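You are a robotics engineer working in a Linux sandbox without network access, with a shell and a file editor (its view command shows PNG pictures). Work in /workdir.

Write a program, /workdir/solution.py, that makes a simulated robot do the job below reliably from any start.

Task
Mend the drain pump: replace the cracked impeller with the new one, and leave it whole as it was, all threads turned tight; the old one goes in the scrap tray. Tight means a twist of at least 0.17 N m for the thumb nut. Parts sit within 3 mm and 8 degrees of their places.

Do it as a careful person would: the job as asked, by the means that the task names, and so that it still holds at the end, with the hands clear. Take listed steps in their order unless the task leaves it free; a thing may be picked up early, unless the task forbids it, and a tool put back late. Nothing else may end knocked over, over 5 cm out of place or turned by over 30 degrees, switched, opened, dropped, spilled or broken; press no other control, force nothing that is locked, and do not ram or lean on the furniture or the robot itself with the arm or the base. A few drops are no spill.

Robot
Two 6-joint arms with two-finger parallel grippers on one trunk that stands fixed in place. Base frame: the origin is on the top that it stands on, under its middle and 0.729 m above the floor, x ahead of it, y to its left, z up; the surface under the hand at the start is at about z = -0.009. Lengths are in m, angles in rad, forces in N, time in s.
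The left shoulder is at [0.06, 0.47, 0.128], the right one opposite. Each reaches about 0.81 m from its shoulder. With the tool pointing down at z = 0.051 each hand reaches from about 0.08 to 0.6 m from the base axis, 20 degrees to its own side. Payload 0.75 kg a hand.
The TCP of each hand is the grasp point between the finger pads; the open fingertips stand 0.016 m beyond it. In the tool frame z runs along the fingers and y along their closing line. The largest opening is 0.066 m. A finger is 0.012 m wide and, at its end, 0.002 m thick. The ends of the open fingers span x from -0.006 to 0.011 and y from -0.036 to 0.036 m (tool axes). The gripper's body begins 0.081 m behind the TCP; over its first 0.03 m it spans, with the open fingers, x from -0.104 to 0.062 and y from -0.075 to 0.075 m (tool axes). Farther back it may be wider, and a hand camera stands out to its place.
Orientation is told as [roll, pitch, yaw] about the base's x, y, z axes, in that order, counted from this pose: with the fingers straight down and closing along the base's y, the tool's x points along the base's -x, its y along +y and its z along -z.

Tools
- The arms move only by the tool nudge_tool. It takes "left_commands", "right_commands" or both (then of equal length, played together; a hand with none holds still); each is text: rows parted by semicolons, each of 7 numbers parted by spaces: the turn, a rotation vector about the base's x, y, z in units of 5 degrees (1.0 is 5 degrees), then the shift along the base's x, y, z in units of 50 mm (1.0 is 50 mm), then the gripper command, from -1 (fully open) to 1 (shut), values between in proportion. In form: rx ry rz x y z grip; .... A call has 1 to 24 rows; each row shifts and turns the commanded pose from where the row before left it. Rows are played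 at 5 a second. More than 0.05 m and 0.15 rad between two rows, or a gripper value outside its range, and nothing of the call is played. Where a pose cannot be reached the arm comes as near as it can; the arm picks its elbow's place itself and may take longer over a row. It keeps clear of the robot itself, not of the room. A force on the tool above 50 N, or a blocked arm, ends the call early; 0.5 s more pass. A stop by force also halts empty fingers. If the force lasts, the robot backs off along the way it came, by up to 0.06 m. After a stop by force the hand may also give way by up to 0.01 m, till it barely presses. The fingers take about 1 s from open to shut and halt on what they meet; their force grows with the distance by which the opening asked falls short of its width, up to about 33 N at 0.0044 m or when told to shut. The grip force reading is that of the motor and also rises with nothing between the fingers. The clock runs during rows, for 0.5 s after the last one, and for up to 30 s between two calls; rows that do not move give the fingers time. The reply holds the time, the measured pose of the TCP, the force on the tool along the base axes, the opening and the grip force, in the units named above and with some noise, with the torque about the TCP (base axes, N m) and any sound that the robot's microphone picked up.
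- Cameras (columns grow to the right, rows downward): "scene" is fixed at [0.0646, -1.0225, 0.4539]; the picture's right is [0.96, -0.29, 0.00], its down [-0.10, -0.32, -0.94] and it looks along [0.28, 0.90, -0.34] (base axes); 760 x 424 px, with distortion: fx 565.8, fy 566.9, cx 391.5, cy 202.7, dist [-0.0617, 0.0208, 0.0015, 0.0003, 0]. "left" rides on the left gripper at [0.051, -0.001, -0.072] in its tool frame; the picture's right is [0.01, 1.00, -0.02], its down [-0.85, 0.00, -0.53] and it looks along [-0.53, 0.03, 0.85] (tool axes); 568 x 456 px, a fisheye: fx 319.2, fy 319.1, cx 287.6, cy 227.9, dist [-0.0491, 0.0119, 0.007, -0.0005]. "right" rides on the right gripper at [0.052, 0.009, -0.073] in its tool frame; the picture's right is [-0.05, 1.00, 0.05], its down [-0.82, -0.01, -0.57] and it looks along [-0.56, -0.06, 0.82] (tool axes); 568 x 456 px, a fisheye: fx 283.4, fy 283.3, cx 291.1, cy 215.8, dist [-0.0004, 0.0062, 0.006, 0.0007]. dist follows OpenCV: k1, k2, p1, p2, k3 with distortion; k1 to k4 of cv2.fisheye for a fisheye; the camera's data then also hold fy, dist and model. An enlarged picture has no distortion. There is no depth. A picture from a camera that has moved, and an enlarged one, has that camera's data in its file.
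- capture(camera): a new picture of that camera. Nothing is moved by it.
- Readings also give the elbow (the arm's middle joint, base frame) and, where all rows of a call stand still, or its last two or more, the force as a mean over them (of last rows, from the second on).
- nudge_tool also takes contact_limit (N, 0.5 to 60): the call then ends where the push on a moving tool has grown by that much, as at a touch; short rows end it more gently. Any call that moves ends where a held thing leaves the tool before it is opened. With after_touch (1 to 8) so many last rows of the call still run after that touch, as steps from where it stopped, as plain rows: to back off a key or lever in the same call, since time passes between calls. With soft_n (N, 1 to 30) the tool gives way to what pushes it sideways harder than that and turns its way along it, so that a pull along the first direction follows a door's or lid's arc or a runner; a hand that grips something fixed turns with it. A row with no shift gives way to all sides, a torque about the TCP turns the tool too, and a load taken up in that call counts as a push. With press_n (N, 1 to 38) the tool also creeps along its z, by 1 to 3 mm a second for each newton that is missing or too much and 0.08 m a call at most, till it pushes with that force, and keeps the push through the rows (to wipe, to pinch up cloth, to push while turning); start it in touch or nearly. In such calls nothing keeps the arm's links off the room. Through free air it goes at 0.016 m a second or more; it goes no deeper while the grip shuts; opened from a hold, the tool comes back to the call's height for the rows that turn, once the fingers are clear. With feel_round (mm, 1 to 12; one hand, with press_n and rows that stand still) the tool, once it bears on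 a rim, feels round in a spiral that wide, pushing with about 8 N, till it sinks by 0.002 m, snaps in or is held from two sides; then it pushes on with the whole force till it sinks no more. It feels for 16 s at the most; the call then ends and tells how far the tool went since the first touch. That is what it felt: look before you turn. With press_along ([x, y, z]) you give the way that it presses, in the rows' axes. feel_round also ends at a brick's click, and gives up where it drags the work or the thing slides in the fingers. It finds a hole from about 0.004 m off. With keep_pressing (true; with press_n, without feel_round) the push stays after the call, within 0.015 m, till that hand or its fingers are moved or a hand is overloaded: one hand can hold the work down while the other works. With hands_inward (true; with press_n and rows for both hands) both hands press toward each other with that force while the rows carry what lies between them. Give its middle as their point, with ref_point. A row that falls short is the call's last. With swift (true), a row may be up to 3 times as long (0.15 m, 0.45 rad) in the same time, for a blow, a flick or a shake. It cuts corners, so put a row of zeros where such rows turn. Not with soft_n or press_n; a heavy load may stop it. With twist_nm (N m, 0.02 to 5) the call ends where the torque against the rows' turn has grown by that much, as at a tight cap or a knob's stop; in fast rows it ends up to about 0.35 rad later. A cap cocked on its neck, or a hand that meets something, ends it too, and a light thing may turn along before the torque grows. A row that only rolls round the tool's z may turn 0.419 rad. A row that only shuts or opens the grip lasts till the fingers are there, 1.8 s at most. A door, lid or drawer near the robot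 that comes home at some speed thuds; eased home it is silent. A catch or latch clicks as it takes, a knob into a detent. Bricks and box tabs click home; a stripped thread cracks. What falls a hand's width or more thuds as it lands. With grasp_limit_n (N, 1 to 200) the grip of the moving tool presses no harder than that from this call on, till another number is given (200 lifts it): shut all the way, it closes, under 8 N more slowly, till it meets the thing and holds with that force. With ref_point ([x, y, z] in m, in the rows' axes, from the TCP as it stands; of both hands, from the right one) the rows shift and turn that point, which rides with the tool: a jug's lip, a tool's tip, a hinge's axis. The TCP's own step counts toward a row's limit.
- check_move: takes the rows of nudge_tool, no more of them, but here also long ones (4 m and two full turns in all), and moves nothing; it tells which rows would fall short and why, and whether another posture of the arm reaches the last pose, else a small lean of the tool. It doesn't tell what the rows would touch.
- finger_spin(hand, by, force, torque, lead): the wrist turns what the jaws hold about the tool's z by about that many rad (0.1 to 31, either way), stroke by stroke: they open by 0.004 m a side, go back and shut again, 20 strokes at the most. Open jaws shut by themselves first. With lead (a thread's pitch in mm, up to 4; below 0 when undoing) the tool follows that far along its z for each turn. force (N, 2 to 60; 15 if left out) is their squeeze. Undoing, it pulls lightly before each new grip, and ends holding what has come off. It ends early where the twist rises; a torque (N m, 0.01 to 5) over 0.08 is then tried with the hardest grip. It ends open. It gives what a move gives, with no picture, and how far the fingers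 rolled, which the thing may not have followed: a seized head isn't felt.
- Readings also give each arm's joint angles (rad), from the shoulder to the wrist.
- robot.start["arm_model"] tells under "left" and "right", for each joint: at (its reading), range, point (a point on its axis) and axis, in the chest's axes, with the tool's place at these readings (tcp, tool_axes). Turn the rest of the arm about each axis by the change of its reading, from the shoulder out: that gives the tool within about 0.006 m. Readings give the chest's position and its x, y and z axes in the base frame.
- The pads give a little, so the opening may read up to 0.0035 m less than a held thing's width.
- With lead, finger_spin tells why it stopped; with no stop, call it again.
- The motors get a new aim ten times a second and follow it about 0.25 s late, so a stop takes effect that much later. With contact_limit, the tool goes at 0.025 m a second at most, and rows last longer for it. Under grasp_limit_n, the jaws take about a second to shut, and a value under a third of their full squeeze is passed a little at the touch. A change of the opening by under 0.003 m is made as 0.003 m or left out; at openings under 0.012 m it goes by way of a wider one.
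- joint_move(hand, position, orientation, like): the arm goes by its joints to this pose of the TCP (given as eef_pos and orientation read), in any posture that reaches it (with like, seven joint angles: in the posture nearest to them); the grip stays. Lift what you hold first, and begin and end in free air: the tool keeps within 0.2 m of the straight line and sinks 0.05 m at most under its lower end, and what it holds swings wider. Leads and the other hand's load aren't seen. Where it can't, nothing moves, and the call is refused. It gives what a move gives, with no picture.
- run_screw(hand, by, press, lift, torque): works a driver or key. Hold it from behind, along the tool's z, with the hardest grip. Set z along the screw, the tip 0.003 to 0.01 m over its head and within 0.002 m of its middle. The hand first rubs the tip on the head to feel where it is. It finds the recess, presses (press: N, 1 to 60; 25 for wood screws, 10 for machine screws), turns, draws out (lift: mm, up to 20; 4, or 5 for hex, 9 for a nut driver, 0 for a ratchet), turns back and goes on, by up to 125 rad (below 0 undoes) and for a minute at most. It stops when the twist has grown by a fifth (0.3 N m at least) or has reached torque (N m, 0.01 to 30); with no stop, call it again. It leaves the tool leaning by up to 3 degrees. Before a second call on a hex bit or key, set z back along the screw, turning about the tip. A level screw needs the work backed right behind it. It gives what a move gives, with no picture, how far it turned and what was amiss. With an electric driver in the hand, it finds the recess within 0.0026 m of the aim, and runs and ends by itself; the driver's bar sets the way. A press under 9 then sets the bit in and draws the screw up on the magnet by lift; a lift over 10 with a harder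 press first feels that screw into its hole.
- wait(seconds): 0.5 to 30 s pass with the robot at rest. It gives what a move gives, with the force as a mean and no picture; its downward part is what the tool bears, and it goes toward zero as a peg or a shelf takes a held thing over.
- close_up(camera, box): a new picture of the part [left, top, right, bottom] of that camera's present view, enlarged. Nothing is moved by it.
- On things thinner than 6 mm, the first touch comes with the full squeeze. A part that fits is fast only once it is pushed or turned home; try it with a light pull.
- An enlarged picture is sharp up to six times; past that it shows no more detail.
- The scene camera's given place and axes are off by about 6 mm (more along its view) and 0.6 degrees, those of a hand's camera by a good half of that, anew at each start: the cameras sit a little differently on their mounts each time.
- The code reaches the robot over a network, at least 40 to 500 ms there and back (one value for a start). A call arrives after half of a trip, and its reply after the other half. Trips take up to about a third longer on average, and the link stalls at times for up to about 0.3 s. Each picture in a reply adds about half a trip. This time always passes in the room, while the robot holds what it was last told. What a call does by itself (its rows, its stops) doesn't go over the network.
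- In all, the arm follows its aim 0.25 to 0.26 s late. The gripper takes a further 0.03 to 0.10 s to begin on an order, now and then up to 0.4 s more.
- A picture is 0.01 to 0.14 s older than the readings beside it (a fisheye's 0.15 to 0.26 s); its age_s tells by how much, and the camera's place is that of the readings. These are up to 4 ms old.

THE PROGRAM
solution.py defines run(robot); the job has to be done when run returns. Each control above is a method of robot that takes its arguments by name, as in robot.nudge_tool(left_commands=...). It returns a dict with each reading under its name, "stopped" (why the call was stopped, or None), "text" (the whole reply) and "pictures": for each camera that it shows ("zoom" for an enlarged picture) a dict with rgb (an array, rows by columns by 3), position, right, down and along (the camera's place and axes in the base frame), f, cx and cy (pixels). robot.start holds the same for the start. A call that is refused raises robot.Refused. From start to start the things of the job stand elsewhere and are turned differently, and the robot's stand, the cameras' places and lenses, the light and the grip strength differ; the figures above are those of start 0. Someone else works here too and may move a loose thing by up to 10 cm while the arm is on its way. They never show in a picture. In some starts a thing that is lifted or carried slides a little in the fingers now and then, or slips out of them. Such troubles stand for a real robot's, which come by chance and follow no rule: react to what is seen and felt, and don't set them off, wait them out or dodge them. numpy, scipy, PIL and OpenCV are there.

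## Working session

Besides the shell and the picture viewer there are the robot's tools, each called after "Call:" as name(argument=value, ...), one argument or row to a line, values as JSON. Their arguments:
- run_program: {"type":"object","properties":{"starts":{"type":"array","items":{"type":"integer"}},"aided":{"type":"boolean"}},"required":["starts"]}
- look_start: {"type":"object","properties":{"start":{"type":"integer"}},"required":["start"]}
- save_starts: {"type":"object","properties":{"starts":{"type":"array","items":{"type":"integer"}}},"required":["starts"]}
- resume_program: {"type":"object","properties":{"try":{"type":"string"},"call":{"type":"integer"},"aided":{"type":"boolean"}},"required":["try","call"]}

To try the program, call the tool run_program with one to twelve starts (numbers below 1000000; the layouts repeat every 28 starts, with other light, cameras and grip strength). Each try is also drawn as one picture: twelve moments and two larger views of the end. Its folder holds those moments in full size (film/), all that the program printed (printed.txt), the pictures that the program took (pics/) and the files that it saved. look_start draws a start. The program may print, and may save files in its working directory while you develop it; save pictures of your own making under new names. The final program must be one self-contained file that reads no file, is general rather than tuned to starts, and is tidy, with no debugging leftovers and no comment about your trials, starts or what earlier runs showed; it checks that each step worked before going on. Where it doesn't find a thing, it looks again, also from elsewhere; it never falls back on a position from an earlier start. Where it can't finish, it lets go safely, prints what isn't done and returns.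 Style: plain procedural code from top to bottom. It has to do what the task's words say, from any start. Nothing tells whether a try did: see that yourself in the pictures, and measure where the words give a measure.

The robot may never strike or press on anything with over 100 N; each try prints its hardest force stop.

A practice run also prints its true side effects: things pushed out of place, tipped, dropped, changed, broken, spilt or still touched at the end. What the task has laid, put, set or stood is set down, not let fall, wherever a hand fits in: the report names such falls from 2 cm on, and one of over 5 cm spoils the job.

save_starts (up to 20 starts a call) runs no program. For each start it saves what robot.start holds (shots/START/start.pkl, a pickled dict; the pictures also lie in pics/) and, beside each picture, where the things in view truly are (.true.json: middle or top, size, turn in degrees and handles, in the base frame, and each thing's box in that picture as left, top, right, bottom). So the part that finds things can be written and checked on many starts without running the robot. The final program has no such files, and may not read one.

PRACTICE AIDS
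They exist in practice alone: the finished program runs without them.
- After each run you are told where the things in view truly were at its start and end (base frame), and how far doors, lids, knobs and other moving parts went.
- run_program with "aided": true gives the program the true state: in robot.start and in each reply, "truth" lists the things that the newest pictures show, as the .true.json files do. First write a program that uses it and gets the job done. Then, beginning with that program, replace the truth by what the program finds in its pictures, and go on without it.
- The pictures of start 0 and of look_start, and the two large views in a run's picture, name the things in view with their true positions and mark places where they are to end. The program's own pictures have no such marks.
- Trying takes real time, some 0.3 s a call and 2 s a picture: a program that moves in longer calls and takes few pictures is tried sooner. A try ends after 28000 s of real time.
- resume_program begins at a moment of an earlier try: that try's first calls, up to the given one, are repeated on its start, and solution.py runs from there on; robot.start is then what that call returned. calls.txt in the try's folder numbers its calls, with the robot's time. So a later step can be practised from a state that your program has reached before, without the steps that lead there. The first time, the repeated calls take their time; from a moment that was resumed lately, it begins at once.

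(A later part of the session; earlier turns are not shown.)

Call:
run_program(
  starts=[5,10],
  aided=true,
)

```text
start 5: the program crashed; ended at 0 s after 1 calls; force stops 0; side effects: none; picture: runs/003_start5/film.png
truly, at the start (base frame, m): new impeller middle [0.137, -0.084, 0.02], turned 23.0 degrees; pump housing middle [0.236, -0.01, 0.092], turned -71.0 degrees; inlet cover middle [0.251, -0.005, 0.125], turned -71.0 degrees; thumb nut middle [0.235, 0.042, 0.125], turned -71.0 degrees; thumb nut middle [0.268, -0.052, 0.125], turned -71.0 degrees; scrap top [0.356, -0.232, 0.013], turned 88.0 degrees; pump motor middle [0.256, -0.004, 0.069], turned -71.0 degrees; scrap tray middle [0.356, -0.232, 0.02], turned 88.0 degrees; pump repair board middle [0.256, -0.02, 0.004], turned -84.0 degrees; leaflet middle [0.536, -0.354, 0.131], turned -84.0 degrees
truly, at the end (base frame, m): new impeller middle [0.137, -0.084, 0.02], turned 23.0 degrees; pump housing middle [0.236, -0.01, 0.092], turned -71.0 degrees; inlet cover middle [0.251, -0.005, 0.125], turned -71.0 degrees; thumb nut middle [0.235, 0.042, 0.125], turned -71.0 degrees; thumb nut middle [0.268, -0.052, 0.125], turned -71.0 degrees; scrap top [0.356, -0.232, 0.013], turned 88.0 degrees; pump motor middle [0.256, -0.004, 0.069], turned -71.0 degrees; scrap tray middle [0.356, -0.232, 0.02], turned 88.0 degrees; pump repair board middle [0.256, -0.02, 0.004], turned -84.0 degrees; leaflet middle [0.536, -0.354, 0.131], turned -84.0 degrees
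, 0.015], 'yaw': -71.0, 'tilt': 0, 'foot_top_z': [0.117, 0.133]}, {'name': 'scrap', 'top': [0.356, -0.232, 0.013], 'size': [0.124, 0.094], 'yaw': 88.0}, {'name': 'pump motor', 'centre': [0.256, -0.004, 0.069], 'size': [0.143, 0.105, 0.12], 'yaw': -71.0, 'tilt': 0, 'foot_top_z': [0.009, 0.129]}, {'name': 'scrap tray', 'centre': [0.356, -0.232, 0.02], 'size': [0.13, 0.1, 0.022], 'yaw': 88.0, 'tilt': 0, 'foot_top_z': [0.009, 0.031]}, {'name': 'pump repair board', 'centre': [0.256, -0.02, 0.004], 'size': [0.613, 0.273, 0.011], 'yaw': -84.0, 'tilt': 0, 'foot_top_z': [-0.002, 0.009]}, {'name': 'leaflet', 'centre': [0.536, -0.354, 0.131], 'size': [0.42, 0.193, 0.265], 'yaw': -84.0, 'tilt': 0, 'foot_top_z': [-0.002, 0.263]}]
dict_keys(['stopped', 'text', 'taken', 'truth', 'pictures'])
[{'name': 'new impeller', 'centre': [0.137, -0.084, 0.02], 'size': [0.049, 0.047, 0.021], 'yaw': 23.0, 'tilt': 0, 'foot_top_z': [0.009, 0.03]}, {'name': 'pump housing', 'centre': [0.236, -0.01, 0.092], 'size': [0.122, 0.101, 0.036], 'yaw': -71.0, 'tilt': 0, 'foot_top_z': [0.074, 0.11]}, {'name': 'inlet cover', 'centre': [0.251, -0.005, 0.125], 'size': [0.122, 0.046, 0.03], 'yaw': -71.0, 'tilt': 0, 'foot_top_z': [0.11, 0.14]}, {'name': 'thumb nut', 'centre': [0.235, 0.042, 0.125], 'size': [0.024, 0.024, 0.015], 'yaw': -71.0, 'tilt': 0, 'foot_top_z': [0.117, 0.133]}, {'name': 'thumb nut', 'centre': [0.268, -0.052, 0.125], 'size': [0.024, 0.024, 0.015], 'yaw': -71.0, 'tilt': 0, 'foot_top_z': [0.117, 0.133]}, {'name': 'scrap', 'top': [0.356, -0.232, 0.013], 'size': [0.124, 0.094], 'yaw': 88.0}, {'name': 'pump motor', 'centre': [0.256, -0.004, 0.069], 'size': [0.143, 0.105, 0.12], 'yaw': -71.0, 'tilt': 0, 'foot_top_z': [0.009, 0.129]}, {'name': 'scrap tray', 'centre': [0.356, -0.232, 0.02], 'size': [0.13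, 0.1, 0.022], 'yaw': 88.0, 'tilt': 0, 'foot_top_z': [0.009, 0.031]}, {'name': 'pump repair board', 'centre': [0.256, -0.02, 0.004], 'size': [0.613, 0.273, 0.011], 'yaw': -84.0, 'tilt': 0, 'foot_top_z': [-0.002, 0.009]}, {'name': 'leaflet', 'centre': [0.536, -0.354, 0.131], 'size': [0.42, 0.193, 0.265], 'yaw': -84.0, 'tilt': 0, 'foot_top_z': [-0.002, 0.263]}]
Traceback (most recent call last):
  File "solution.py", line 21, in run
    b=t['box']
      ~^^^^^^^
KeyError: 'box'

start 10: the program crashed; ended at 0 s after 1 calls; force stops 0; side effects: none; picture: runs/003_start10/film.png
truly, at the start (base frame, m): new impeller middle [0.294, -0.151, 0.019], turned 62.0 degrees; pump housing middle [0.274, -0.005, 0.093], turned -83.0 degrees; inlet cover middle [0.29, -0.003, 0.126], turned -83.0 degrees; thumb nut middle [0.284, 0.047, 0.126], turned -83.0 degrees; thumb nut middle [0.296, -0.053, 0.126], turned -83.0 degrees; scrap top [0.422, -0.232, 0.012], turned 108.0 degrees; pump motor middle [0.295, -0.002, 0.069], turned -83.0 degrees; scrap tray middle [0.422, -0.232, 0.019], turned 108.0 degrees; pump repair board middle [0.295, -0.014, 0.003], turned -75.0 degrees; canning jar middle [0.355, -0.468, 0.052], turned -152.0 degrees; leaflet middle [0.63, -0.271, 0.129], turned -75.0 degrees; iron heat dial middle [0.777, 0.119, 0.236], turned to 0.0 degrees (shut 0.0, open 270.0)
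truly, at the end (base frame, m): new impeller middle [0.294, -0.151, 0.019], turned 62.0 degrees; pump housing middle [0.274, -0.005, 0.093], turned -83.0 degrees; inlet cover middle [0.29, -0.003, 0.126], turned -83.0 degrees; thumb nut middle [0.284, 0.047, 0.126], turned -83.0 degrees; thumb nut middle [0.296, -0.053, 0.126], turned -83.0 degrees; scrap top [0.422, -0.232, 0.012], turned 108.0 degrees; pump motor middle [0.295, -0.002, 0.069], turned -83.0 degrees; scrap tray middle [0.422, -0.232, 0.019], turned 108.0 degrees; pump repair board middle [0.295, -0.014, 0.003], turned -75.0 degrees; canning jar middle [0.355, -0.468, 0.052], turned -152.0 degrees; leaflet middle [0.63, -0.271, 0.129], turned -75.0 degrees; iron heat dial middle [0.777, 0.119, 0.236], turned to 0.0 degrees (shut 0.0, open 270.0); iron middle [0.774, 0.133, 0.232], turned -75.0 degrees
truly, parts that move: iron heat dial turns from 0 (shut) to 270 (open) degrees: 0 at the start, 0 to 0 on the way, 0 at the end
 0.108]}, {'name': 'leaflet', 'centre': [0.63, -0.271, 0.129], 'size': [0.42, 0.193, 0.265], 'yaw': -75.0, 'tilt': 0, 'foot_top_z': [-0.003, 0.262]}, {'name': 'iron heat dial', 'centre': [0.777, 0.119, 0.236], 'handles': [[0.777, 0.119, 0.236]], 'moves': 'turns', 'axis': [0.0, 0.0, -1.0], 'pivot': [0.777, 0.119, 0.231], 'now': 0.0, 'shut_open': [0.0, 270.0]}]
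dict_keys(['stopped', 'text', 'taken', 'truth', 'pictures'])
[{'name': 'new impeller', 'centre': [0.294, -0.151, 0.019], 'size': [0.05, 0.048, 0.021], 'yaw': 62.0, 'tilt': 0, 'foot_top_z': [0.008, 0.03]}, {'name': 'pump housing', 'centre': [0.274, -0.005, 0.093], 'size': [0.124, 0.103, 0.037], 'yaw': -83.0, 'tilt': 0, 'foot_top_z': [0.074, 0.111]}, {'name': 'inlet cover', 'centre': [0.29, -0.003, 0.126], 'size': [0.124, 0.046, 0.031], 'yaw': -83.0, 'tilt': 0, 'foot_top_z': [0.111, 0.142]}, {'name': 'thumb nut', 'centre': [0.284, 0.047, 0.126], 'size': [0.024, 0.024, 0.015], 'yaw': -83.0, 'tilt': 0, 'foot_top_z': [0.119, 0.134]}, {'name': 'thumb nut', 'centre': [0.296, -0.053, 0.126], 'size': [0.024, 0.024, 0.015], 'yaw': -83.0, 'tilt': 0, 'foot_top_z': [0.119, 0.134]}, {'name': 'scrap', 'top': [0.422, -0.232, 0.012], 'size': [0.124, 0.094], 'yaw': 108.0}, {'name': 'pump motor', 'centre': [0.295, -0.002, 0.069], 'size': [0.145, 0.106, 0.122], 'yaw': -83.0, 'tilt': 0, 'foot_top_z': [0.008, 0.13]}, {'name': 'scrap tray', 'centre': [0.422, -0.232, 0.019], 'size': [0.13, 0.1, 0.022], 'yaw': 108.0, 'tilt': 0, 'foot_top_z': [0.008, 0.03]}, {'name': 'pump repair board', 'centre': [0.295, -0.014, 0.003], 'size': [0.656, 0.265, 0.012], 'yaw': -75.0, 'tilt': 0, 'foot_top_z': [-0.003, 0.008]}, {'name': 'canning jar', 'centre': [0.355, -0.468, 0.052], 'size': [0.076, 0.076, 0.112], 'yaw': -152.0, 'tilt': 0, 'foot_top_z': [-0.003, 0.108]}, {'name': 'leaflet', 'centre': [0.63, -0.271, 0.129], 'size': [0.42, 0.193, 0.265], 'yaw': -75.0, 'tilt': 0, 'foot_top_z': [-0.003, 0.262]}, {'name': 'iron heat dial', 'centre': [0.777, 0.119, 0.236], 'handles': [[0.777, 0.119, 0.236]], 'moves': 'turns', 'axis': [0.0, 0.0, -1.0], 'pivot': [0.777, 0.119, 0.231], 'now': 0.0, 'shut_open': [0.0, 270.0]}]
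Traceback (most recent call last):
  File "solution.py", line 21, in run
    b=t['box']
      ~^^^^^^^
KeyError: 'box'
```

```bash
cd /workdir; cat > solution.py <<'E'
import numpy as np
def proj(p,X):
    d=np.array(X)-p['position']
    return np.array([p['cx']+p['f']*d@p['right']/(d@p['along']),p['cy']+p['f']*d@p['down']/(d@p['along'])]), d@p['along']
def run(robot):
    p=robot.start['pictures']['scene']
    for t in robot.start['truth']:
        if t['name'] in('leaflet',):
            u,z=proj(p,t['centre']); s=0.22*p['f']/z
            b=[u[0]-s,u[1]-s*.75,u[0]+s,u[1]+s*.75]
            b=[int(max(0,b[0])),int(max(0,b[1])),int(min(759,b[2])),int(min(423,b[3]))]
            robot.close_up(camera='scene',box=b)
            w=(b[2]-b[0])/2;h=(b[3]-b[1])/2
            for i in range(2):
                for j in range(2):
                    robot.close_up(camera='scene',box=[int(b[0]+i*w),int(b[1]+j*h),int(b[0]+i*w+w),int(b[1]+j*h+h)])
        if t['name'] in('pump motor','new impeller'):
            u,z=proj(p,t['centre']); s=t['size'][0]*.7*p['f']/z
            r=robot.close_up(camera='scene',box=[int(u[0]-s),int(u[1]-s),int(u[0]+s),int(u[1]+s)])
            print(r['text'])
            z=r['pictures']['zoom']
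            print({k:(v.shape if k=='rgb' else v) for k,v in z.items()})
E
```

```text
(no output)
```

Call:
run_program(
  starts=[5,10],
  aided=true,
)

```text
start 5: the program ran to its end; ended at 1 s after 7 calls; force stops 0; side effects: none; picture: runs/004_start5/film.png
truly, at the start (base frame, m): new impeller middle [0.137, -0.084, 0.02], turned 23.0 degrees; pump housing middle [0.236, -0.01, 0.092], turned -71.0 degrees; inlet cover middle [0.251, -0.005, 0.125], turned -71.0 degrees; thumb nut middle [0.235, 0.042, 0.125], turned -71.0 degrees; thumb nut middle [0.268, -0.052, 0.125], turned -71.0 degrees; scrap top [0.356, -0.232, 0.013], turned 88.0 degrees; pump motor middle [0.256, -0.004, 0.069], turned -71.0 degrees; scrap tray middle [0.356, -0.232, 0.02], turned 88.0 degrees; pump repair board middle [0.256, -0.02, 0.004], turned -84.0 degrees; leaflet middle [0.536, -0.354, 0.131], turned -84.0 degrees
truly, at the end (base frame, m): new impeller middle [0.137, -0.084, 0.02], turned 23.0 degrees; pump housing middle [0.236, -0.01, 0.092], turned -71.0 degrees; inlet cover middle [0.251, -0.005, 0.125], turned -71.0 degrees; thumb nut middle [0.235, 0.042, 0.125], turned -71.0 degrees; thumb nut middle [0.268, -0.052, 0.125], turned -71.0 degrees; scrap top [0.356, -0.232, 0.013], turned 88.0 degrees; pump motor middle [0.256, -0.004, 0.069], turned -71.0 degrees; scrap tray middle [0.356, -0.232, 0.02], turned 88.0 degrees; pump repair board middle [0.256, -0.02, 0.004], turned -84.0 degrees; leaflet middle [0.536, -0.354, 0.131], turned -84.0 degrees
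10.97 times; it has an f, cx and cy of its own
{'position': array([-0.3177, -0.9121,  0.5003]), 'right': array([ 0.7845, -0.6202,  0.    ]), 'down': array([-0.1872, -0.2368, -0.9534]), 'along': array([ 0.5913,  0.7479, -0.3019]), 'f': 6331.9, 'cx': 1352.7, 'cy': -870.3, 'age_s': 0.089, 'rgb': (422, 760, 3)}
4.20 times; it has an f, cx and cy of its own
{'position': array([-0.3177, -0.9121,  0.5003]), 'right': array([ 0.7845, -0.6202,  0.    ]), 'down': array([-0.1872, -0.2368, -0.9534]), 'along': array([ 0.5913,  0.7479, -0.3019]), 'f': 2424.7, 'cx': 621.5, 'cy': 24.0, 'age_s': 0.116, 'rgb': (422, 760, 3)}

start 10: the program crashed; ended at 1 s after 2 calls; force stops 0; side effects: none; picture: runs/004_start10/film.png
truly, at the start (base frame, m): new impeller middle [0.294, -0.151, 0.019], turned 62.0 degrees; pump housing middle [0.274, -0.005, 0.093], turned -83.0 degrees; inlet cover middle [0.29, -0.003, 0.126], turned -83.0 degrees; thumb nut middle [0.284, 0.047, 0.126], turned -83.0 degrees; thumb nut middle [0.296, -0.053, 0.126], turned -83.0 degrees; scrap top [0.422, -0.232, 0.012], turned 108.0 degrees; pump motor middle [0.295, -0.002, 0.069], turned -83.0 degrees; scrap tray middle [0.422, -0.232, 0.019], turned 108.0 degrees; pump repair board middle [0.295, -0.014, 0.003], turned -75.0 degrees; canning jar middle [0.355, -0.468, 0.052], turned -152.0 degrees; leaflet middle [0.63, -0.271, 0.129], turned -75.0 degrees; iron heat dial middle [0.777, 0.119, 0.236], turned to 0.0 degrees (shut 0.0, open 270.0)
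truly, at the end (base frame, m): new impeller middle [0.294, -0.151, 0.019], turned 62.0 degrees; pump housing middle [0.274, -0.005, 0.093], turned -83.0 degrees; inlet cover middle [0.29, -0.003, 0.126], turned -83.0 degrees; thumb nut middle [0.284, 0.047, 0.126], turned -83.0 degrees; thumb nut middle [0.296, -0.053, 0.126], turned -83.0 degrees; scrap top [0.422, -0.232, 0.012], turned 108.0 degrees; pump motor middle [0.295, -0.002, 0.069], turned -83.0 degrees; scrap tray middle [0.422, -0.232, 0.019], turned 108.0 degrees; pump repair board middle [0.295, -0.014, 0.003], turned -75.0 degrees; canning jar middle [0.355, -0.468, 0.052], turned -152.0 degrees; leaflet middle [0.63, -0.271, 0.129], turned -75.0 degrees; iron heat dial middle [0.777, 0.119, 0.236], turned to 0.0 degrees (shut 0.0, open 270.0); iron middle [0.774, 0.133, 0.232], turned -75.0 degrees
truly, parts that move: iron heat dial turns from 0 (shut) to 270 (open) degrees: 0 at the start, 0 to 0 on the way, 0 at the end
9.04 times; it has an f, cx and cy of its own
{'position': array([-0.201 ,  0.4588,  0.4382]), 'right': array([-0.7795, -0.6264,  0.    ]), 'down': array([-0.1691,  0.2105, -0.9629]), 'along': array([ 0.6031, -0.7506, -0.27  ]), 'f': 5167.7, 'cx': 408.8, 'cy': -926.9, 'age_s': 0.022, 'rgb': (422, 760, 3)}
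Traceback (most recent call last):
  File "solution.py", line 19, in run
    r=robot.close_up(camera='scene',box=[int(u[0]-s),int(u[1]-s),int(u[0]+s),int(u[1]+s)])
Refused: 426 is not a number from 0 to 424
```

```bash
cd /workdir; ls runs/004_start5 runs/004_start5/pics runs/004_start10/pics; cat runs/004_start5/calls.txt; cat > mont.py <<'E'
import sys
from PIL import Image, ImageDraw
# usage: mont.py out cols scale files...
out,cols,sc=sys.argv[1],int(sys.argv[2]),float(sys.argv[3])
fs=sys.argv[4:]
ims=[Image.open(f).convert('RGB') for f in fs]
ims=[i.resize((int(i.width*sc),int(i.height*sc)),Image.LANCZOS) for i in ims]
w=max(i.width for i in ims);h=max(i.height for i in ims)
W=Image.new('RGB',(w*cols,h*((len(ims)+cols-1)//cols)))
for k,i in enumerate(ims):
    W.paste(i,(k%cols*w,k//cols*h))
    ImageDraw.Draw(W).text((k%cols*w+3,k//cols*h+3),fs[k].replace('runs/','').replace('pics/','')[-34:],fill=(255,255,0))
W.save(out,quality=90)
E
python3 mont.py v/a.jpg 2 1 runs/004_start5/pics/00[1-7]*.png runs/004_start10/pics/001*.png
```

```text
runs/004_start10/pics:
000_left.json
000_left.png
000_right.json
000_right.png
000_scene.json
000_scene.png
001_zoom.json
001_zoom.png

runs/004_start5:
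calls.txt
film
film.png
pics
printed.txt
solution.py

runs/004_start5/pics:
000_left.json
000_left.png
000_right.json
000_right.png
000_scene.json
000_scene.png
001_zoom.json
001_zoom.png
002_zoom.json
002_zoom.png
003_zoom.json
003_zoom.png
004_zoom.json
004_zoom.png
005_zoom.json
005_zoom.png
006_zoom.json
006_zoom.png
007_zoom.json
007_zoom.png
1 0.1 s close_up
2 0.2 s close_up
3 0.4 s close_up
4 0.6 s close_up
5 0.8 s close_up
6 0.9 s close_up
7 1.1 s close_up
```

View /workdir/v/a.jpg

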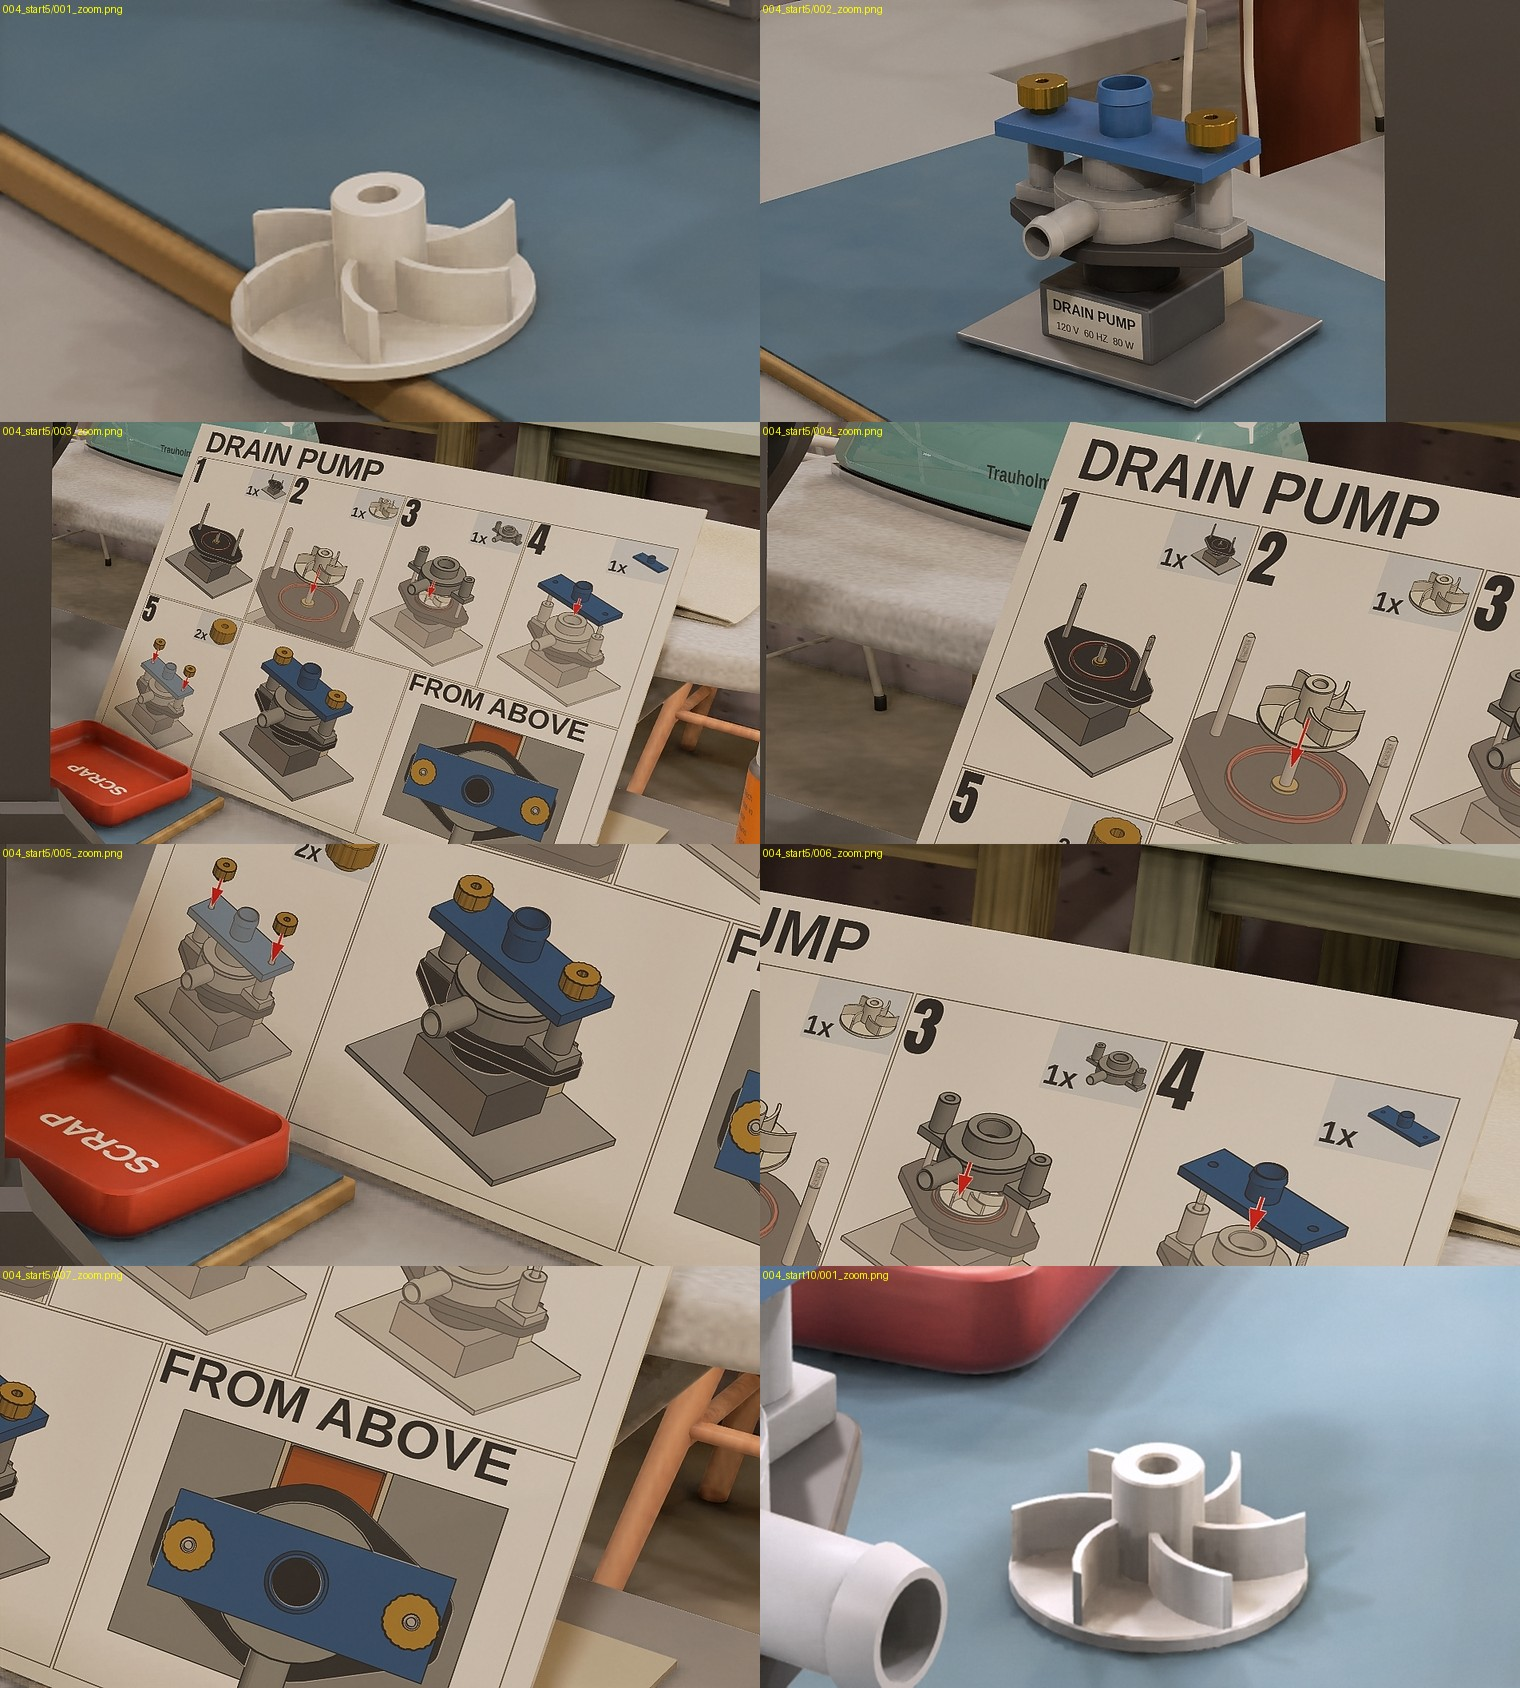

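```bash
cd /workdir; cat > solution.py <<'E'
import numpy as np, time
from scipy.spatial.transform import Rotation as Rot
def rows(d,rv=(0,0,0),g=-1,n=None,still=0):
    d=np.array(d,float);rv=np.array(rv,float)
    if n is None: n=int(max(1,np.ceil(np.linalg.norm(d)/0.03),np.ceil(np.linalg.norm(rv)/0.12)))
    r=' '.join('%.4f'%v for v in list(np.degrees(rv)/5/n)+list(d/0.05/n)+[g])
    return ';'.join([r]*n+['0 0 0 0 0 0 %.3f'%g]*still)
def show(r,h='right'):
    print(r['clock'],r[h+'_eef_pos'],r[h+'_orientation'],r[h+'_contact_force'],r[h+'_ft_torque'],r[h+'_finger_gap'],r[h+'_finger_force'],r['stopped'],list(r.get('pictures',{})))
def run(robot):
    T={t['name']:t for t in robot.start['truth']}
    c=np.array(T['inlet cover']['centre'])
    s=robot.start
    t0=time.time()
    r=robot.nudge_tool(left_commands=rows(np.array([0.3,0.3,0.27])-s['left_eef_pos']))
    print(r['text'],time.time()-t0, r.keys())
    tgt=np.array([c[0],c[1],0.2])
    r=robot.nudge_tool(right_commands=rows(np.array([c[0],c[1],0.25])-s['right_eef_pos']));show(r)
    r=robot.nudge_tool(right_commands=rows([0,0,-0.05]));show(r);print(tgt)
    for i in range(3):
        r=robot.nudge_tool(right_commands=rows([0,0,0]));show(r)
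    r=robot.capture(camera='right'); print(r['text'],r.keys())
    r=robot.close_up(camera='right',box=[142,0,426,228]); print(r['text'],{k:(v.shape if k=='rgb' else v) for k,v in r['pictures']['zoom'].items()})
    for ax in range(3):
        for sg in (1,-1):
            print('axis',ax,sg)
            for i in range(8):
                d=np.zeros(3);d[ax]=sg*0.001
                r=robot.nudge_tool(right_commands=rows(d));show(r)
    r=robot.nudge_tool(right_commands=rows([0,0,-0.03]));show(r)
    r=robot.capture(camera='right')
    r=robot.close_up(camera='right',box=[100,0,468,300])
    for g in (-0.5,0,0.3,0.6,1):
        r=robot.nudge_tool(right_commands=rows([0,0,0],g=g));show(r)
        r=robot.capture(camera='right')
    r=robot.close_up(camera='right',box=[220,120,360,230])
    print(time.time()-t0)
E
```

```text
(no output)
```

Call:
run_program(
  starts=[0],
  aided=true,
)

```text
start 0: the program ran to its end; ended at 80 s after 70 calls; force stops 0; side effects: none; picture: runs/005_start0/film.png
truly, at the start (base frame, m): new impeller middle [0.29, -0.18, 0.013], turned 11.0 degrees; pump housing middle [0.254, -0.04, 0.086], turned -79.0 degrees; inlet cover middle [0.27, -0.037, 0.119], turned -79.0 degrees; thumb nut middle [0.261, 0.012, 0.119], turned -79.0 degrees; thumb nut middle [0.28, -0.086, 0.119], turned -79.0 degrees; scrap top [0.377, -0.286, 0.006], turned 91.0 degrees; pump motor middle [0.275, -0.036, 0.063], turned -79.0 degrees; leaflet middle [0.566, -0.348, 0.123], turned -84.0 degrees; scrap tray middle [0.377, -0.286, 0.013], turned 91.0 degrees; pump repair board middle [0.267, -0.044, -0.003], turned -82.0 degrees; cream pillowcase middle [0.813, -0.352, 0.154], its own corners [[0.67, -0.188, 0.151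], [0.672, -0.195, 0.153], [0.67, -0.194, 0.154], [0.677, -0.189, 0.155]], 28% lying open; orange t-shirt middle [0.385, -0.699, 0.017], its own corners (two of the hem, then the upper outer ends) [[0.404, -0.704, -0.008], [0.362, -0.652, -0.008], [0.335, -0.619, -0.004], [0.461, -0.761, -0.008]], the middle of its top edge [0.368, -0.586, -0.008], 24% lying open; ironing board middle [0.803, -0.257, -0.291], turned -82.0 degrees; empty jar middle [0.572, -0.685, 0.049], turned 53.0 degrees
truly, at the end (base frame, m): new impeller middle [0.29, -0.18, 0.013], turned 11.0 degrees; pump housing middle [0.254, -0.04, 0.086], turned -79.0 degrees; inlet cover middle [0.27, -0.037, 0.119], turned -79.0 degrees; thumb nut middle [0.261, 0.012, 0.119], turned -79.0 degrees; thumb nut middle [0.28, -0.086, 0.119], turned -79.0 degrees; scrap top [0.377, -0.286, 0.006], turned 91.0 degrees; pump motor middle [0.275, -0.036, 0.063], turned -79.0 degrees; pump repair board middle [0.267, -0.044, -0.003], turned -82.0 degrees; canning jar middle [0.418, 0.467, 0.047], turned -130.0 degrees; scrap tray middle [0.377, -0.286, 0.013], turned 91.0 degrees; leaflet middle [0.566, -0.348, 0.123], turned -84.0 degrees
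.037, 0.017, 0.002] [3.3, 7.8, 2.7] [-0.04, 0.03, 0.01] 0.066 0.1 None []
axis 2 1
49.8 [0.2697, -0.0346, 0.1902] [-0.037, 0.017, 0.002] [1.5, 5.1, 1.3] [0.07, -0.04, -0.02] 0.066 0.0 None []
50.9 [0.2692, -0.0354, 0.19] [-0.04, 0.019, 0.002] [0.2, 2.4, -0.5] [0.09, -0.03, -0.06] 0.066 0.0 None []
52.0 [0.269, -0.0357, 0.1901] [-0.042, 0.019, 0.002] [1.6, 4.2, 0.0] [0.05, -0.04, -0.06] 0.066 0.1 None []
53.2 [0.2691, -0.0361, 0.1902] [-0.044, 0.019, 0.002] [0.5, 1.6, -0.8] [0.04, -0.02, 0.01] 0.066 0.1 None []
54.5 [0.2684, -0.037, 0.1903] [-0.049, 0.023, 0.002] [0.6, -0.9, -2.5] [0.04, -0.04, -0.03] 0.066 0.1 None []
55.6 [0.2684, -0.0371, 0.1904] [-0.049, 0.023, 0.002] [-0.5, -1.1, -2.3] [0.07, -0.05, -0.05] 0.066 0.0 None []
56.8 [0.2686, -0.0373, 0.1915] [-0.051, 0.023, 0.002] [-0.2, 0.1, -2.6] [0.07, -0.06, -0.05] 0.066 0.0 None []
57.9 [0.2685, -0.037, 0.1938] [-0.047, 0.021, 0.002] [-1.1, -1.4, -3.3] [0.04, -0.06, -0.04] 0.066 0.2 None []
axis 2 -1
59.0 [0.2685, -0.037, 0.1939] [-0.047, 0.021, 0.002] [-0.2, -0.2, -2.7] [0.04, -0.06, 0.0] 0.066 0.0 None []
60.2 [0.269, -0.0366, 0.194] [-0.044, 0.021, 0.002] [1.3, 3.8, 0.4] [-0.06, 0.03, -0.02] 0.066 0.0 None []
61.3 [0.269, -0.0366, 0.194] [-0.044, 0.021, 0.002] [0.5, 4.7, -1.4] [-0.08, -0.02, 0.02] 0.066 0.0 None []
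62.4 [0.2694, -0.0356, 0.1939] [-0.04, 0.018, 0.002] [3.1, 6.4, 1.9] [-0.05, 0.0, 0.02] 0.066 0.1 None []
63.5 [0.2695, -0.0353, 0.1936] [-0.037, 0.017, 0.002] [3.4, 8.4, 2.3] [-0.04, 0.0, -0.01] 0.066 0.1 None []
64.7 [0.2696, -0.0352, 0.1935] [-0.037, 0.017, 0.002] [4.0, 5.6, 1.8] [-0.06, 0.02, -0.01] 0.066 0.1 None []
65.8 [0.2696, -0.0347, 0.1931] [-0.035, 0.016, 0.002] [3.6, 8.2, 2.7] [-0.06, 0.04, -0.01] 0.066 0.0 None []
67.0 [0.2699, -0.0347, 0.1915] [-0.035, 0.016, 0.002] [4.0, 7.4, 1.5] [-0.07, -0.01, -0.05] 0.066 0.0 None []
68.2 [0.2694, -0.0356, 0.1613] [-0.039, 0.018, 0.002] [3.4, 5.9, 0.1] [-0.02, 0.01, 0.0] 0.066 0.0 None []
70.8 [0.2689, -0.0353, 0.1603] [-0.031, 0.015, 0.002] [3.5, 6.4, 0.2] [0.11, 0.01, -0.01] 0.05 0.1 None []
72.8 [0.269, -0.0355, 0.1603] [-0.031, 0.015, 0.002] [3.5, 6.2, 1.1] [0.0, 0.02, -0.01] 0.033 0.1 None []
74.7 [0.2684, -0.0358, 0.1604] [-0.033, 0.019, 0.002] [2.3, 3.4, -0.1] [0.05, -0.02, -0.03] 0.023 0.1 None []
76.6 [0.2689, -0.0359, 0.1607] [-0.035, 0.017, 0.002] [3.2, 4.7, 0.9] [0.08, 0.01, -0.04] 0.013 0.1 None []
78.6 [0.2688, -0.0364, 0.1604] [-0.039, 0.018, 0.002] [2.1, 2.7, -0.8] [0.07, 0.02, 0.03] 0.0 25.6 None []
61.836467027664185
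```

```bash
cd /workdir; d=$(ls -d runs/* | tail -1); cat $d/printed.txt; ls $d/pics | grep png | tr '\n' ' '
```

```text
clock: 2.8
left_eef_pos: [0.3004, 0.2999, 0.2772]
left_orientation: [0.009, 0.012, -0.005]
left_contact_force: [2.6, -2.1, 2.8]
left_ft_torque: [-0.06, -0.07, 0.05]
left_finger_gap: 0.066
left_finger_force: 0.1
left_joint angles: [0.616, -0.192, 0.0, 1.621, 0.0, 1.73, 0.609]
left_elbow: [0.061, 0.4693, 0.434]
right_eef_pos: [0.4027, -0.3299, 0.2539]
right_orientation: [-0.009, 0.02, 0.002]
right_contact_force: [-0.3, -1.2, -0.5]
right_ft_torque: [0.04, -0.03, 0.03]
right_finger_gap: 0.066
right_finger_force: 0.0
right_joint angles: [0.389, 0.056, 0.0, 1.417, -0.002, 1.691, 0.386]
right_elbow: [0.1299, -0.4409, 0.4239]
left joints allow a turn about the tool's z of: [3.665, -2.443]
chest position: [-0.0001, 0.0001, 0.128]
chest axes: [[1.0, 0.0, 0.0], [0.0, 1.0, 0.0], [0.0, 0.0, 1.0]] 1.9060018062591553 dict_keys(['stopped', 'text', 'clock', 'left_eef_pos', 'left_orientation', 'left_contact_force', 'left_ft_torque', 'left_finger_gap', 'left_finger_force', 'left_joint angles', 'left_elbow', 'right_eef_pos', 'right_orientation', 'right_contact_force', 'right_ft_torque', 'right_finger_gap', 'right_finger_force', 'right_joint angles', 'right_elbow', "left joints allow a turn about the tool's z of", 'chest position', 'chest axes', 'truth', 'pictures'])
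6.0 [0.2705, -0.0381, 0.2493] [-0.026, 0.012, 0.007] [-4.0, -8.3, -4.9] [0.03, -0.04, 0.04] 0.066 0.1 None []
7.3 [0.2717, -0.0359, 0.1901] [-0.039, 0.017, 0.005] [3.8, 8.8, 2.4] [-0.02, 0.02, 0.0] 0.066 0.1 None []
[ 0.27  -0.037  0.2  ]
8.4 [0.2717, -0.0358, 0.1899] [-0.036, 0.017, 0.005] [3.3, 8.2, 3.3] [-0.04, 0.02, 0.02] 0.066 0.0 None []
9.6 [0.2717, -0.0358, 0.1899] [-0.036, 0.017, 0.005] [3.9, 8.3, 2.0] [-0.06, 0.02, -0.01] 0.066 0.1 None []
10.8 [0.2717, -0.0358, 0.1899] [-0.036, 0.017, 0.005] [3.8, 8.1, 1.7] [-0.04, -0.01, 0.02] 0.066 0.1 None []
taken dict_keys(['stopped', 'text', 'taken', 'truth', 'pictures'])
1.43 times; it has an f, cx and cy of its own {'position': array([ 0.2215, -0.0253,  0.2626]), 'right': array([ 0.0394,  0.9957, -0.0835]), 'down': array([0.8345, 0.0131, 0.5508]), 'along': array([ 0.5495, -0.0915, -0.8305]), 'f': 405.5, 'cx': 301.5, 'cy': 492.5, 'age_s': 0.211, 'rgb': (568, 568, 3)}
axis 0 1
13.1 [0.2717, -0.0358, 0.1899] [-0.036, 0.017, 0.005] [2.4, 5.6, 0.4] [0.05, -0.03, 0.04] 0.066 0.1 None []
14.2 [0.2717, -0.0359, 0.1899] [-0.036, 0.017, 0.005] [2.8, 4.7, 1.0] [0.06, -0.06, 0.02] 0.066 0.0 None []
15.5 [0.2717, -0.0359, 0.1899] [-0.036, 0.017, 0.005] [3.5, 5.5, 1.7] [-0.05, 0.02, -0.02] 0.066 0.1 None []
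16.6 [0.2717, -0.0358, 0.1899] [-0.036, 0.017, 0.005] [1.8, 5.0, 1.8] [-0.06, 0.01, -0.03] 0.066 0.0 None []
17.8 [0.2716, -0.0359, 0.1899] [-0.036, 0.017, 0.005] [-0.6, 1.1, -0.9] [0.03, -0.06, -0.03] 0.066 0.0 None []
18.9 [0.2725, -0.0365, 0.1901] [-0.038, 0.017, 0.004] [-2.2, -4.0, -2.5] [0.03, -0.04, -0.07] 0.066 0.1 None []
20.0 [0.2731, -0.0372, 0.1904] [-0.038, 0.017, 0.004] [-1.4, -3.7, -2.9] [0.08, -0.06, -0.08] 0.066 0.1 None []
21.1 [0.2739, -0.0369, 0.1918] [-0.036, 0.017, 0.004] [-2.9, -4.3, -3.0] [0.02, -0.03, -0.04] 0.066 0.1 None []
axis 0 -1
22.2 [0.274, -0.037, 0.1918] [-0.036, 0.017, 0.004] [-1.9, -2.3, -3.1] [0.04, -0.05, -0.05] 0.066 0.1 None []
23.4 [0.274, -0.037, 0.1918] [-0.036, 0.017, 0.004] [-0.2, -1.4, -2.0] [0.02, -0.03, -0.06] 0.066 0.1 None []
24.6 [0.274, -0.0371, 0.1918] [-0.036, 0.017, 0.004] [-1.2, -1.2, -1.5] [0.01, -0.06, -0.03] 0.066 0.1 None []
25.7 [0.274, -0.0369, 0.1918] [-0.035, 0.017, 0.004] [2.4, 4.2, 0.6] [-0.07, 0.04, 0.0] 0.066 0.0 None []
26.8 [0.274, -0.0369, 0.1918] [-0.035, 0.017, 0.004] [2.3, 4.5, 0.8] [-0.06, 0.04, 0.04] 0.066 0.1 None []
27.9 [0.2742, -0.0362, 0.192] [-0.031, 0.016, 0.003] [4.6, 6.4, 1.8] [-0.06, 0.0, 0.04] 0.066 0.1 None []
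29.1 [0.2735, -0.036, 0.1914] [-0.033, 0.016, 0.003] [3.3, 7.4, 2.5] [-0.02, 0.01, 0.06] 0.066 0.0 None []
30.3 [0.2722, -0.0353, 0.1914] [-0.033, 0.016, 0.003] [4.4, 7.7, 3.6] [-0.03, 0.02, 0.05] 0.066 0.0 None []
axis 1 1
31.4 [0.2722, -0.0353, 0.1914] [-0.033, 0.016, 0.003] [1.0, 3.3, 0.2] [0.07, -0.01, 0.06] 0.066 0.0 None []
32.5 [0.2717, -0.0357, 0.1914] [-0.035, 0.016, 0.003] [-0.2, -1.4, -1.5] [0.03, -0.07, 0.09] 0.066 0.1 None []
33.6 [0.2714, -0.0359, 0.1914] [-0.037, 0.018, 0.003] [-1.7, -3.1, -1.4] [0.06, -0.03, 0.05] 0.066 0.0 None []
34.8 [0.2714, -0.0355, 0.1929] [-0.035, 0.016, 0.003] [-2.3, -5.3, -2.4] [0.07, -0.04, 0.05] 0.066 0.2 None []
35.9 [0.2712, -0.0347, 0.1959] [-0.03, 0.014, 0.003] [-2.7, -6.9, -2.8] [0.05, -0.03, 0.03] 0.066 0.0 None []
37.1 [0.2712, -0.0347, 0.1959] [-0.03, 0.014, 0.003] [-2.6, -6.9, -3.1] [0.03, -0.05, 0.08] 0.066 0.1 None []
38.3 [0.271, -0.0335, 0.1972] [-0.028, 0.012, 0.002] [-3.3, -8.2, -3.5] [0.05, 0.01, 0.04] 0.066 0.0 None []
39.4 [0.2707, -0.0325, 0.1969] [-0.028, 0.012, 0.002] [-3.5, -6.7, -3.3] [0.05, -0.06, 0.07] 0.066 0.0 None []
axis 1 -1
40.6 [0.2707, -0.0325, 0.1969] [-0.028, 0.012, 0.002] [-3.7, -7.4, -2.8] [0.0, -0.04, 0.08] 0.066 0.0 None []
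41.7 [0.2707, -0.0325, 0.1969] [-0.028, 0.012, 0.002] [-1.5, -3.4, -1.9] [-0.01, -0.03, 0.03] 0.066 0.1 None []
42.8 [0.2707, -0.0325, 0.1969] [-0.028, 0.012, 0.002] [0.2, 1.6, 0.4] [-0.06, 0.01, 0.05] 0.066 0.0 None []
43.9 [0.2709, -0.0321, 0.1968] [-0.026, 0.011, 0.001] [1.7, 4.3, 2.4] [-0.08, 0.0, 0.02] 0.066 0.1 None []
45.1 [0.2707, -0.0324, 0.1956] [-0.028, 0.012, 0.002] [2.6, 5.4, 2.0] [-0.06, 0.06, 0.01] 0.066 0.0 None []
46.2 [0.2705, -0.0332, 0.1923] [-0.033, 0.015, 0.002] [3.5, 6.9, 2.8] [-0.07, -0.02, 0.01] 0.066 0.0 None []
47.4 [0.2701, -0.0337, 0.1909] [-0.037, 0.016, 0.002] [4.2, 8.6, 2.5] [-0.06, 0.02, -0.01] 0.066 0.0 None []
48.6 [0.2698, -0.0343, 0.1904] [-0.037, 0.017, 0.002] [3.3, 7.8, 2.7] [-0.04, 0.03, 0.01] 0.066 0.1 None []
axis 2 1
49.8 [0.2697, -0.0346, 0.1902] [-0.037, 0.017, 0.002] [1.5, 5.1, 1.3] [0.07, -0.04, -0.02] 0.066 0.0 None []
50.9 [0.2692, -0.0354, 0.19] [-0.04, 0.019, 0.002] [0.2, 2.4, -0.5] [0.09, -0.03, -0.06] 0.066 0.0 None []
52.0 [0.269, -0.0357, 0.1901] [-0.042, 0.019, 0.002] [1.6, 4.2, 0.0] [0.05, -0.04, -0.06] 0.066 0.1 None []
53.2 [0.2691, -0.0361, 0.1902] [-0.044, 0.019, 0.002] [0.5, 1.6, -0.8] [0.04, -0.02, 0.01] 0.066 0.1 None []
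54.5 [0.2684, -0.037, 0.1903] [-0.049, 0.023, 0.002] [0.6, -0.9, -2.5] [0.04, -0.04, -0.03] 0.066 0.1 None []
55.6 [0.2684, -0.0371, 0.1904] [-0.049, 0.023, 0.002] [-0.5, -1.1, -2.3] [0.07, -0.05, -0.05] 0.066 0.0 None []
56.8 [0.2686, -0.0373, 0.1915] [-0.051, 0.023, 0.002] [-0.2, 0.1, -2.6] [0.07, -0.06, -0.05] 0.066 0.0 None []
57.9 [0.2685, -0.037, 0.1938] [-0.047, 0.021, 0.002] [-1.1, -1.4, -3.3] [0.04, -0.06, -0.04] 0.066 0.2 None []
axis 2 -1
59.0 [0.2685, -0.037, 0.1939] [-0.047, 0.021, 0.002] [-0.2, -0.2, -2.7] [0.04, -0.06, 0.0] 0.066 0.0 None []
60.2 [0.269, -0.0366, 0.194] [-0.044, 0.021, 0.002] [1.3, 3.8, 0.4] [-0.06, 0.03, -0.02] 0.066 0.0 None []
61.3 [0.269, -0.0366, 0.194] [-0.044, 0.021, 0.002] [0.5, 4.7, -1.4] [-0.08, -0.02, 0.02] 0.066 0.0 None []
62.4 [0.2694, -0.0356, 0.1939] [-0.04, 0.018, 0.002] [3.1, 6.4, 1.9] [-0.05, 0.0, 0.02] 0.066 0.1 None []
63.5 [0.2695, -0.0353, 0.1936] [-0.037, 0.017, 0.002] [3.4, 8.4, 2.3] [-0.04, 0.0, -0.01] 0.066 0.1 None []
64.7 [0.2696, -0.0352, 0.1935] [-0.037, 0.017, 0.002] [4.0, 5.6, 1.8] [-0.06, 0.02, -0.01] 0.066 0.1 None []
65.8 [0.2696, -0.0347, 0.1931] [-0.035, 0.016, 0.002] [3.6, 8.2, 2.7] [-0.06, 0.04, -0.01] 0.066 0.0 None []
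67.0 [0.2699, -0.0347, 0.1915] [-0.035, 0.016, 0.002] [4.0, 7.4, 1.5] [-0.07, -0.01, -0.05] 0.066 0.0 None []
68.2 [0.2694, -0.0356, 0.1613] [-0.039, 0.018, 0.002] [3.4, 5.9, 0.1] [-0.02, 0.01, 0.0] 0.066 0.0 None []
70.8 [0.2689, -0.0353, 0.1603] [-0.031, 0.015, 0.002] [3.5, 6.4, 0.2] [0.11, 0.01, -0.01] 0.05 0.1 None []
72.8 [0.269, -0.0355, 0.1603] [-0.031, 0.015, 0.002] [3.5, 6.2, 1.1] [0.0, 0.02, -0.01] 0.033 0.1 None []
74.7 [0.2684, -0.0358, 0.1604] [-0.033, 0.019, 0.002] [2.3, 3.4, -0.1] [0.05, -0.02, -0.03] 0.023 0.1 None []
76.6 [0.2689, -0.0359, 0.1607] [-0.035, 0.017, 0.002] [3.2, 4.7, 0.9] [0.08, 0.01, -0.04] 0.013 0.1 None []
78.6 [0.2688, -0.0364, 0.1604] [-0.039, 0.018, 0.002] [2.1, 2.7, -0.8] [0.07, 0.02, 0.03] 0.0 25.6 None []
61.836467027664185
000_left.png 000_right.png 000_scene.png 008_right.png 010_zoom.png 070_right.png 071_zoom.png 073_right.png 075_right.png 078_right.png 080_right.png 083_right.png 084_zoom.png 
```

```bash
cd /workdir; d=runs/005_start0/pics; python3 mont.py v/a.jpg 3 1 $d/008_right.png $d/010_zoom.png $d/070_right.png $d/071_zoom.png $d/078_right.png $d/084_zoom.png; cat $d/010_zoom.json $d/008_right.json $d/084_zoom.json
```

```text
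{"position": [0.2215, -0.0253, 0.2626], "right": [0.0394, 0.9957, -0.0835], "down": [0.8345, 0.0131, 0.5508], "along": [0.5495, -0.0915, -0.8305], "f": 405.5, "cx": 301.5, "cy": 492.5, "age_s": 0.211}{"position": [0.2215, -0.0253, 0.2626], "right": [0.0394, 0.9957, -0.0835], "down": [0.8345, 0.0131, 0.5508], "along": [0.5495, -0.0915, -0.8305], "f": 283.4, "cx": 291.1, "cy": 215.8, "fy": 283.3, "dist": [-0.0004, 0.0062, 0.006, 0.0007], "model": "fisheye", "age_s": 0.21}{"position": [0.2187, -0.0256, 0.2334], "right": [0.0427, 0.9955, -0.0848], "down": [0.835, 0.0111, 0.5502], "along": [0.5487, -0.0942, -0.8307], "f": 1082.0, "cx": 288.4, "cy": 450.6, "age_s": 0.195}
```

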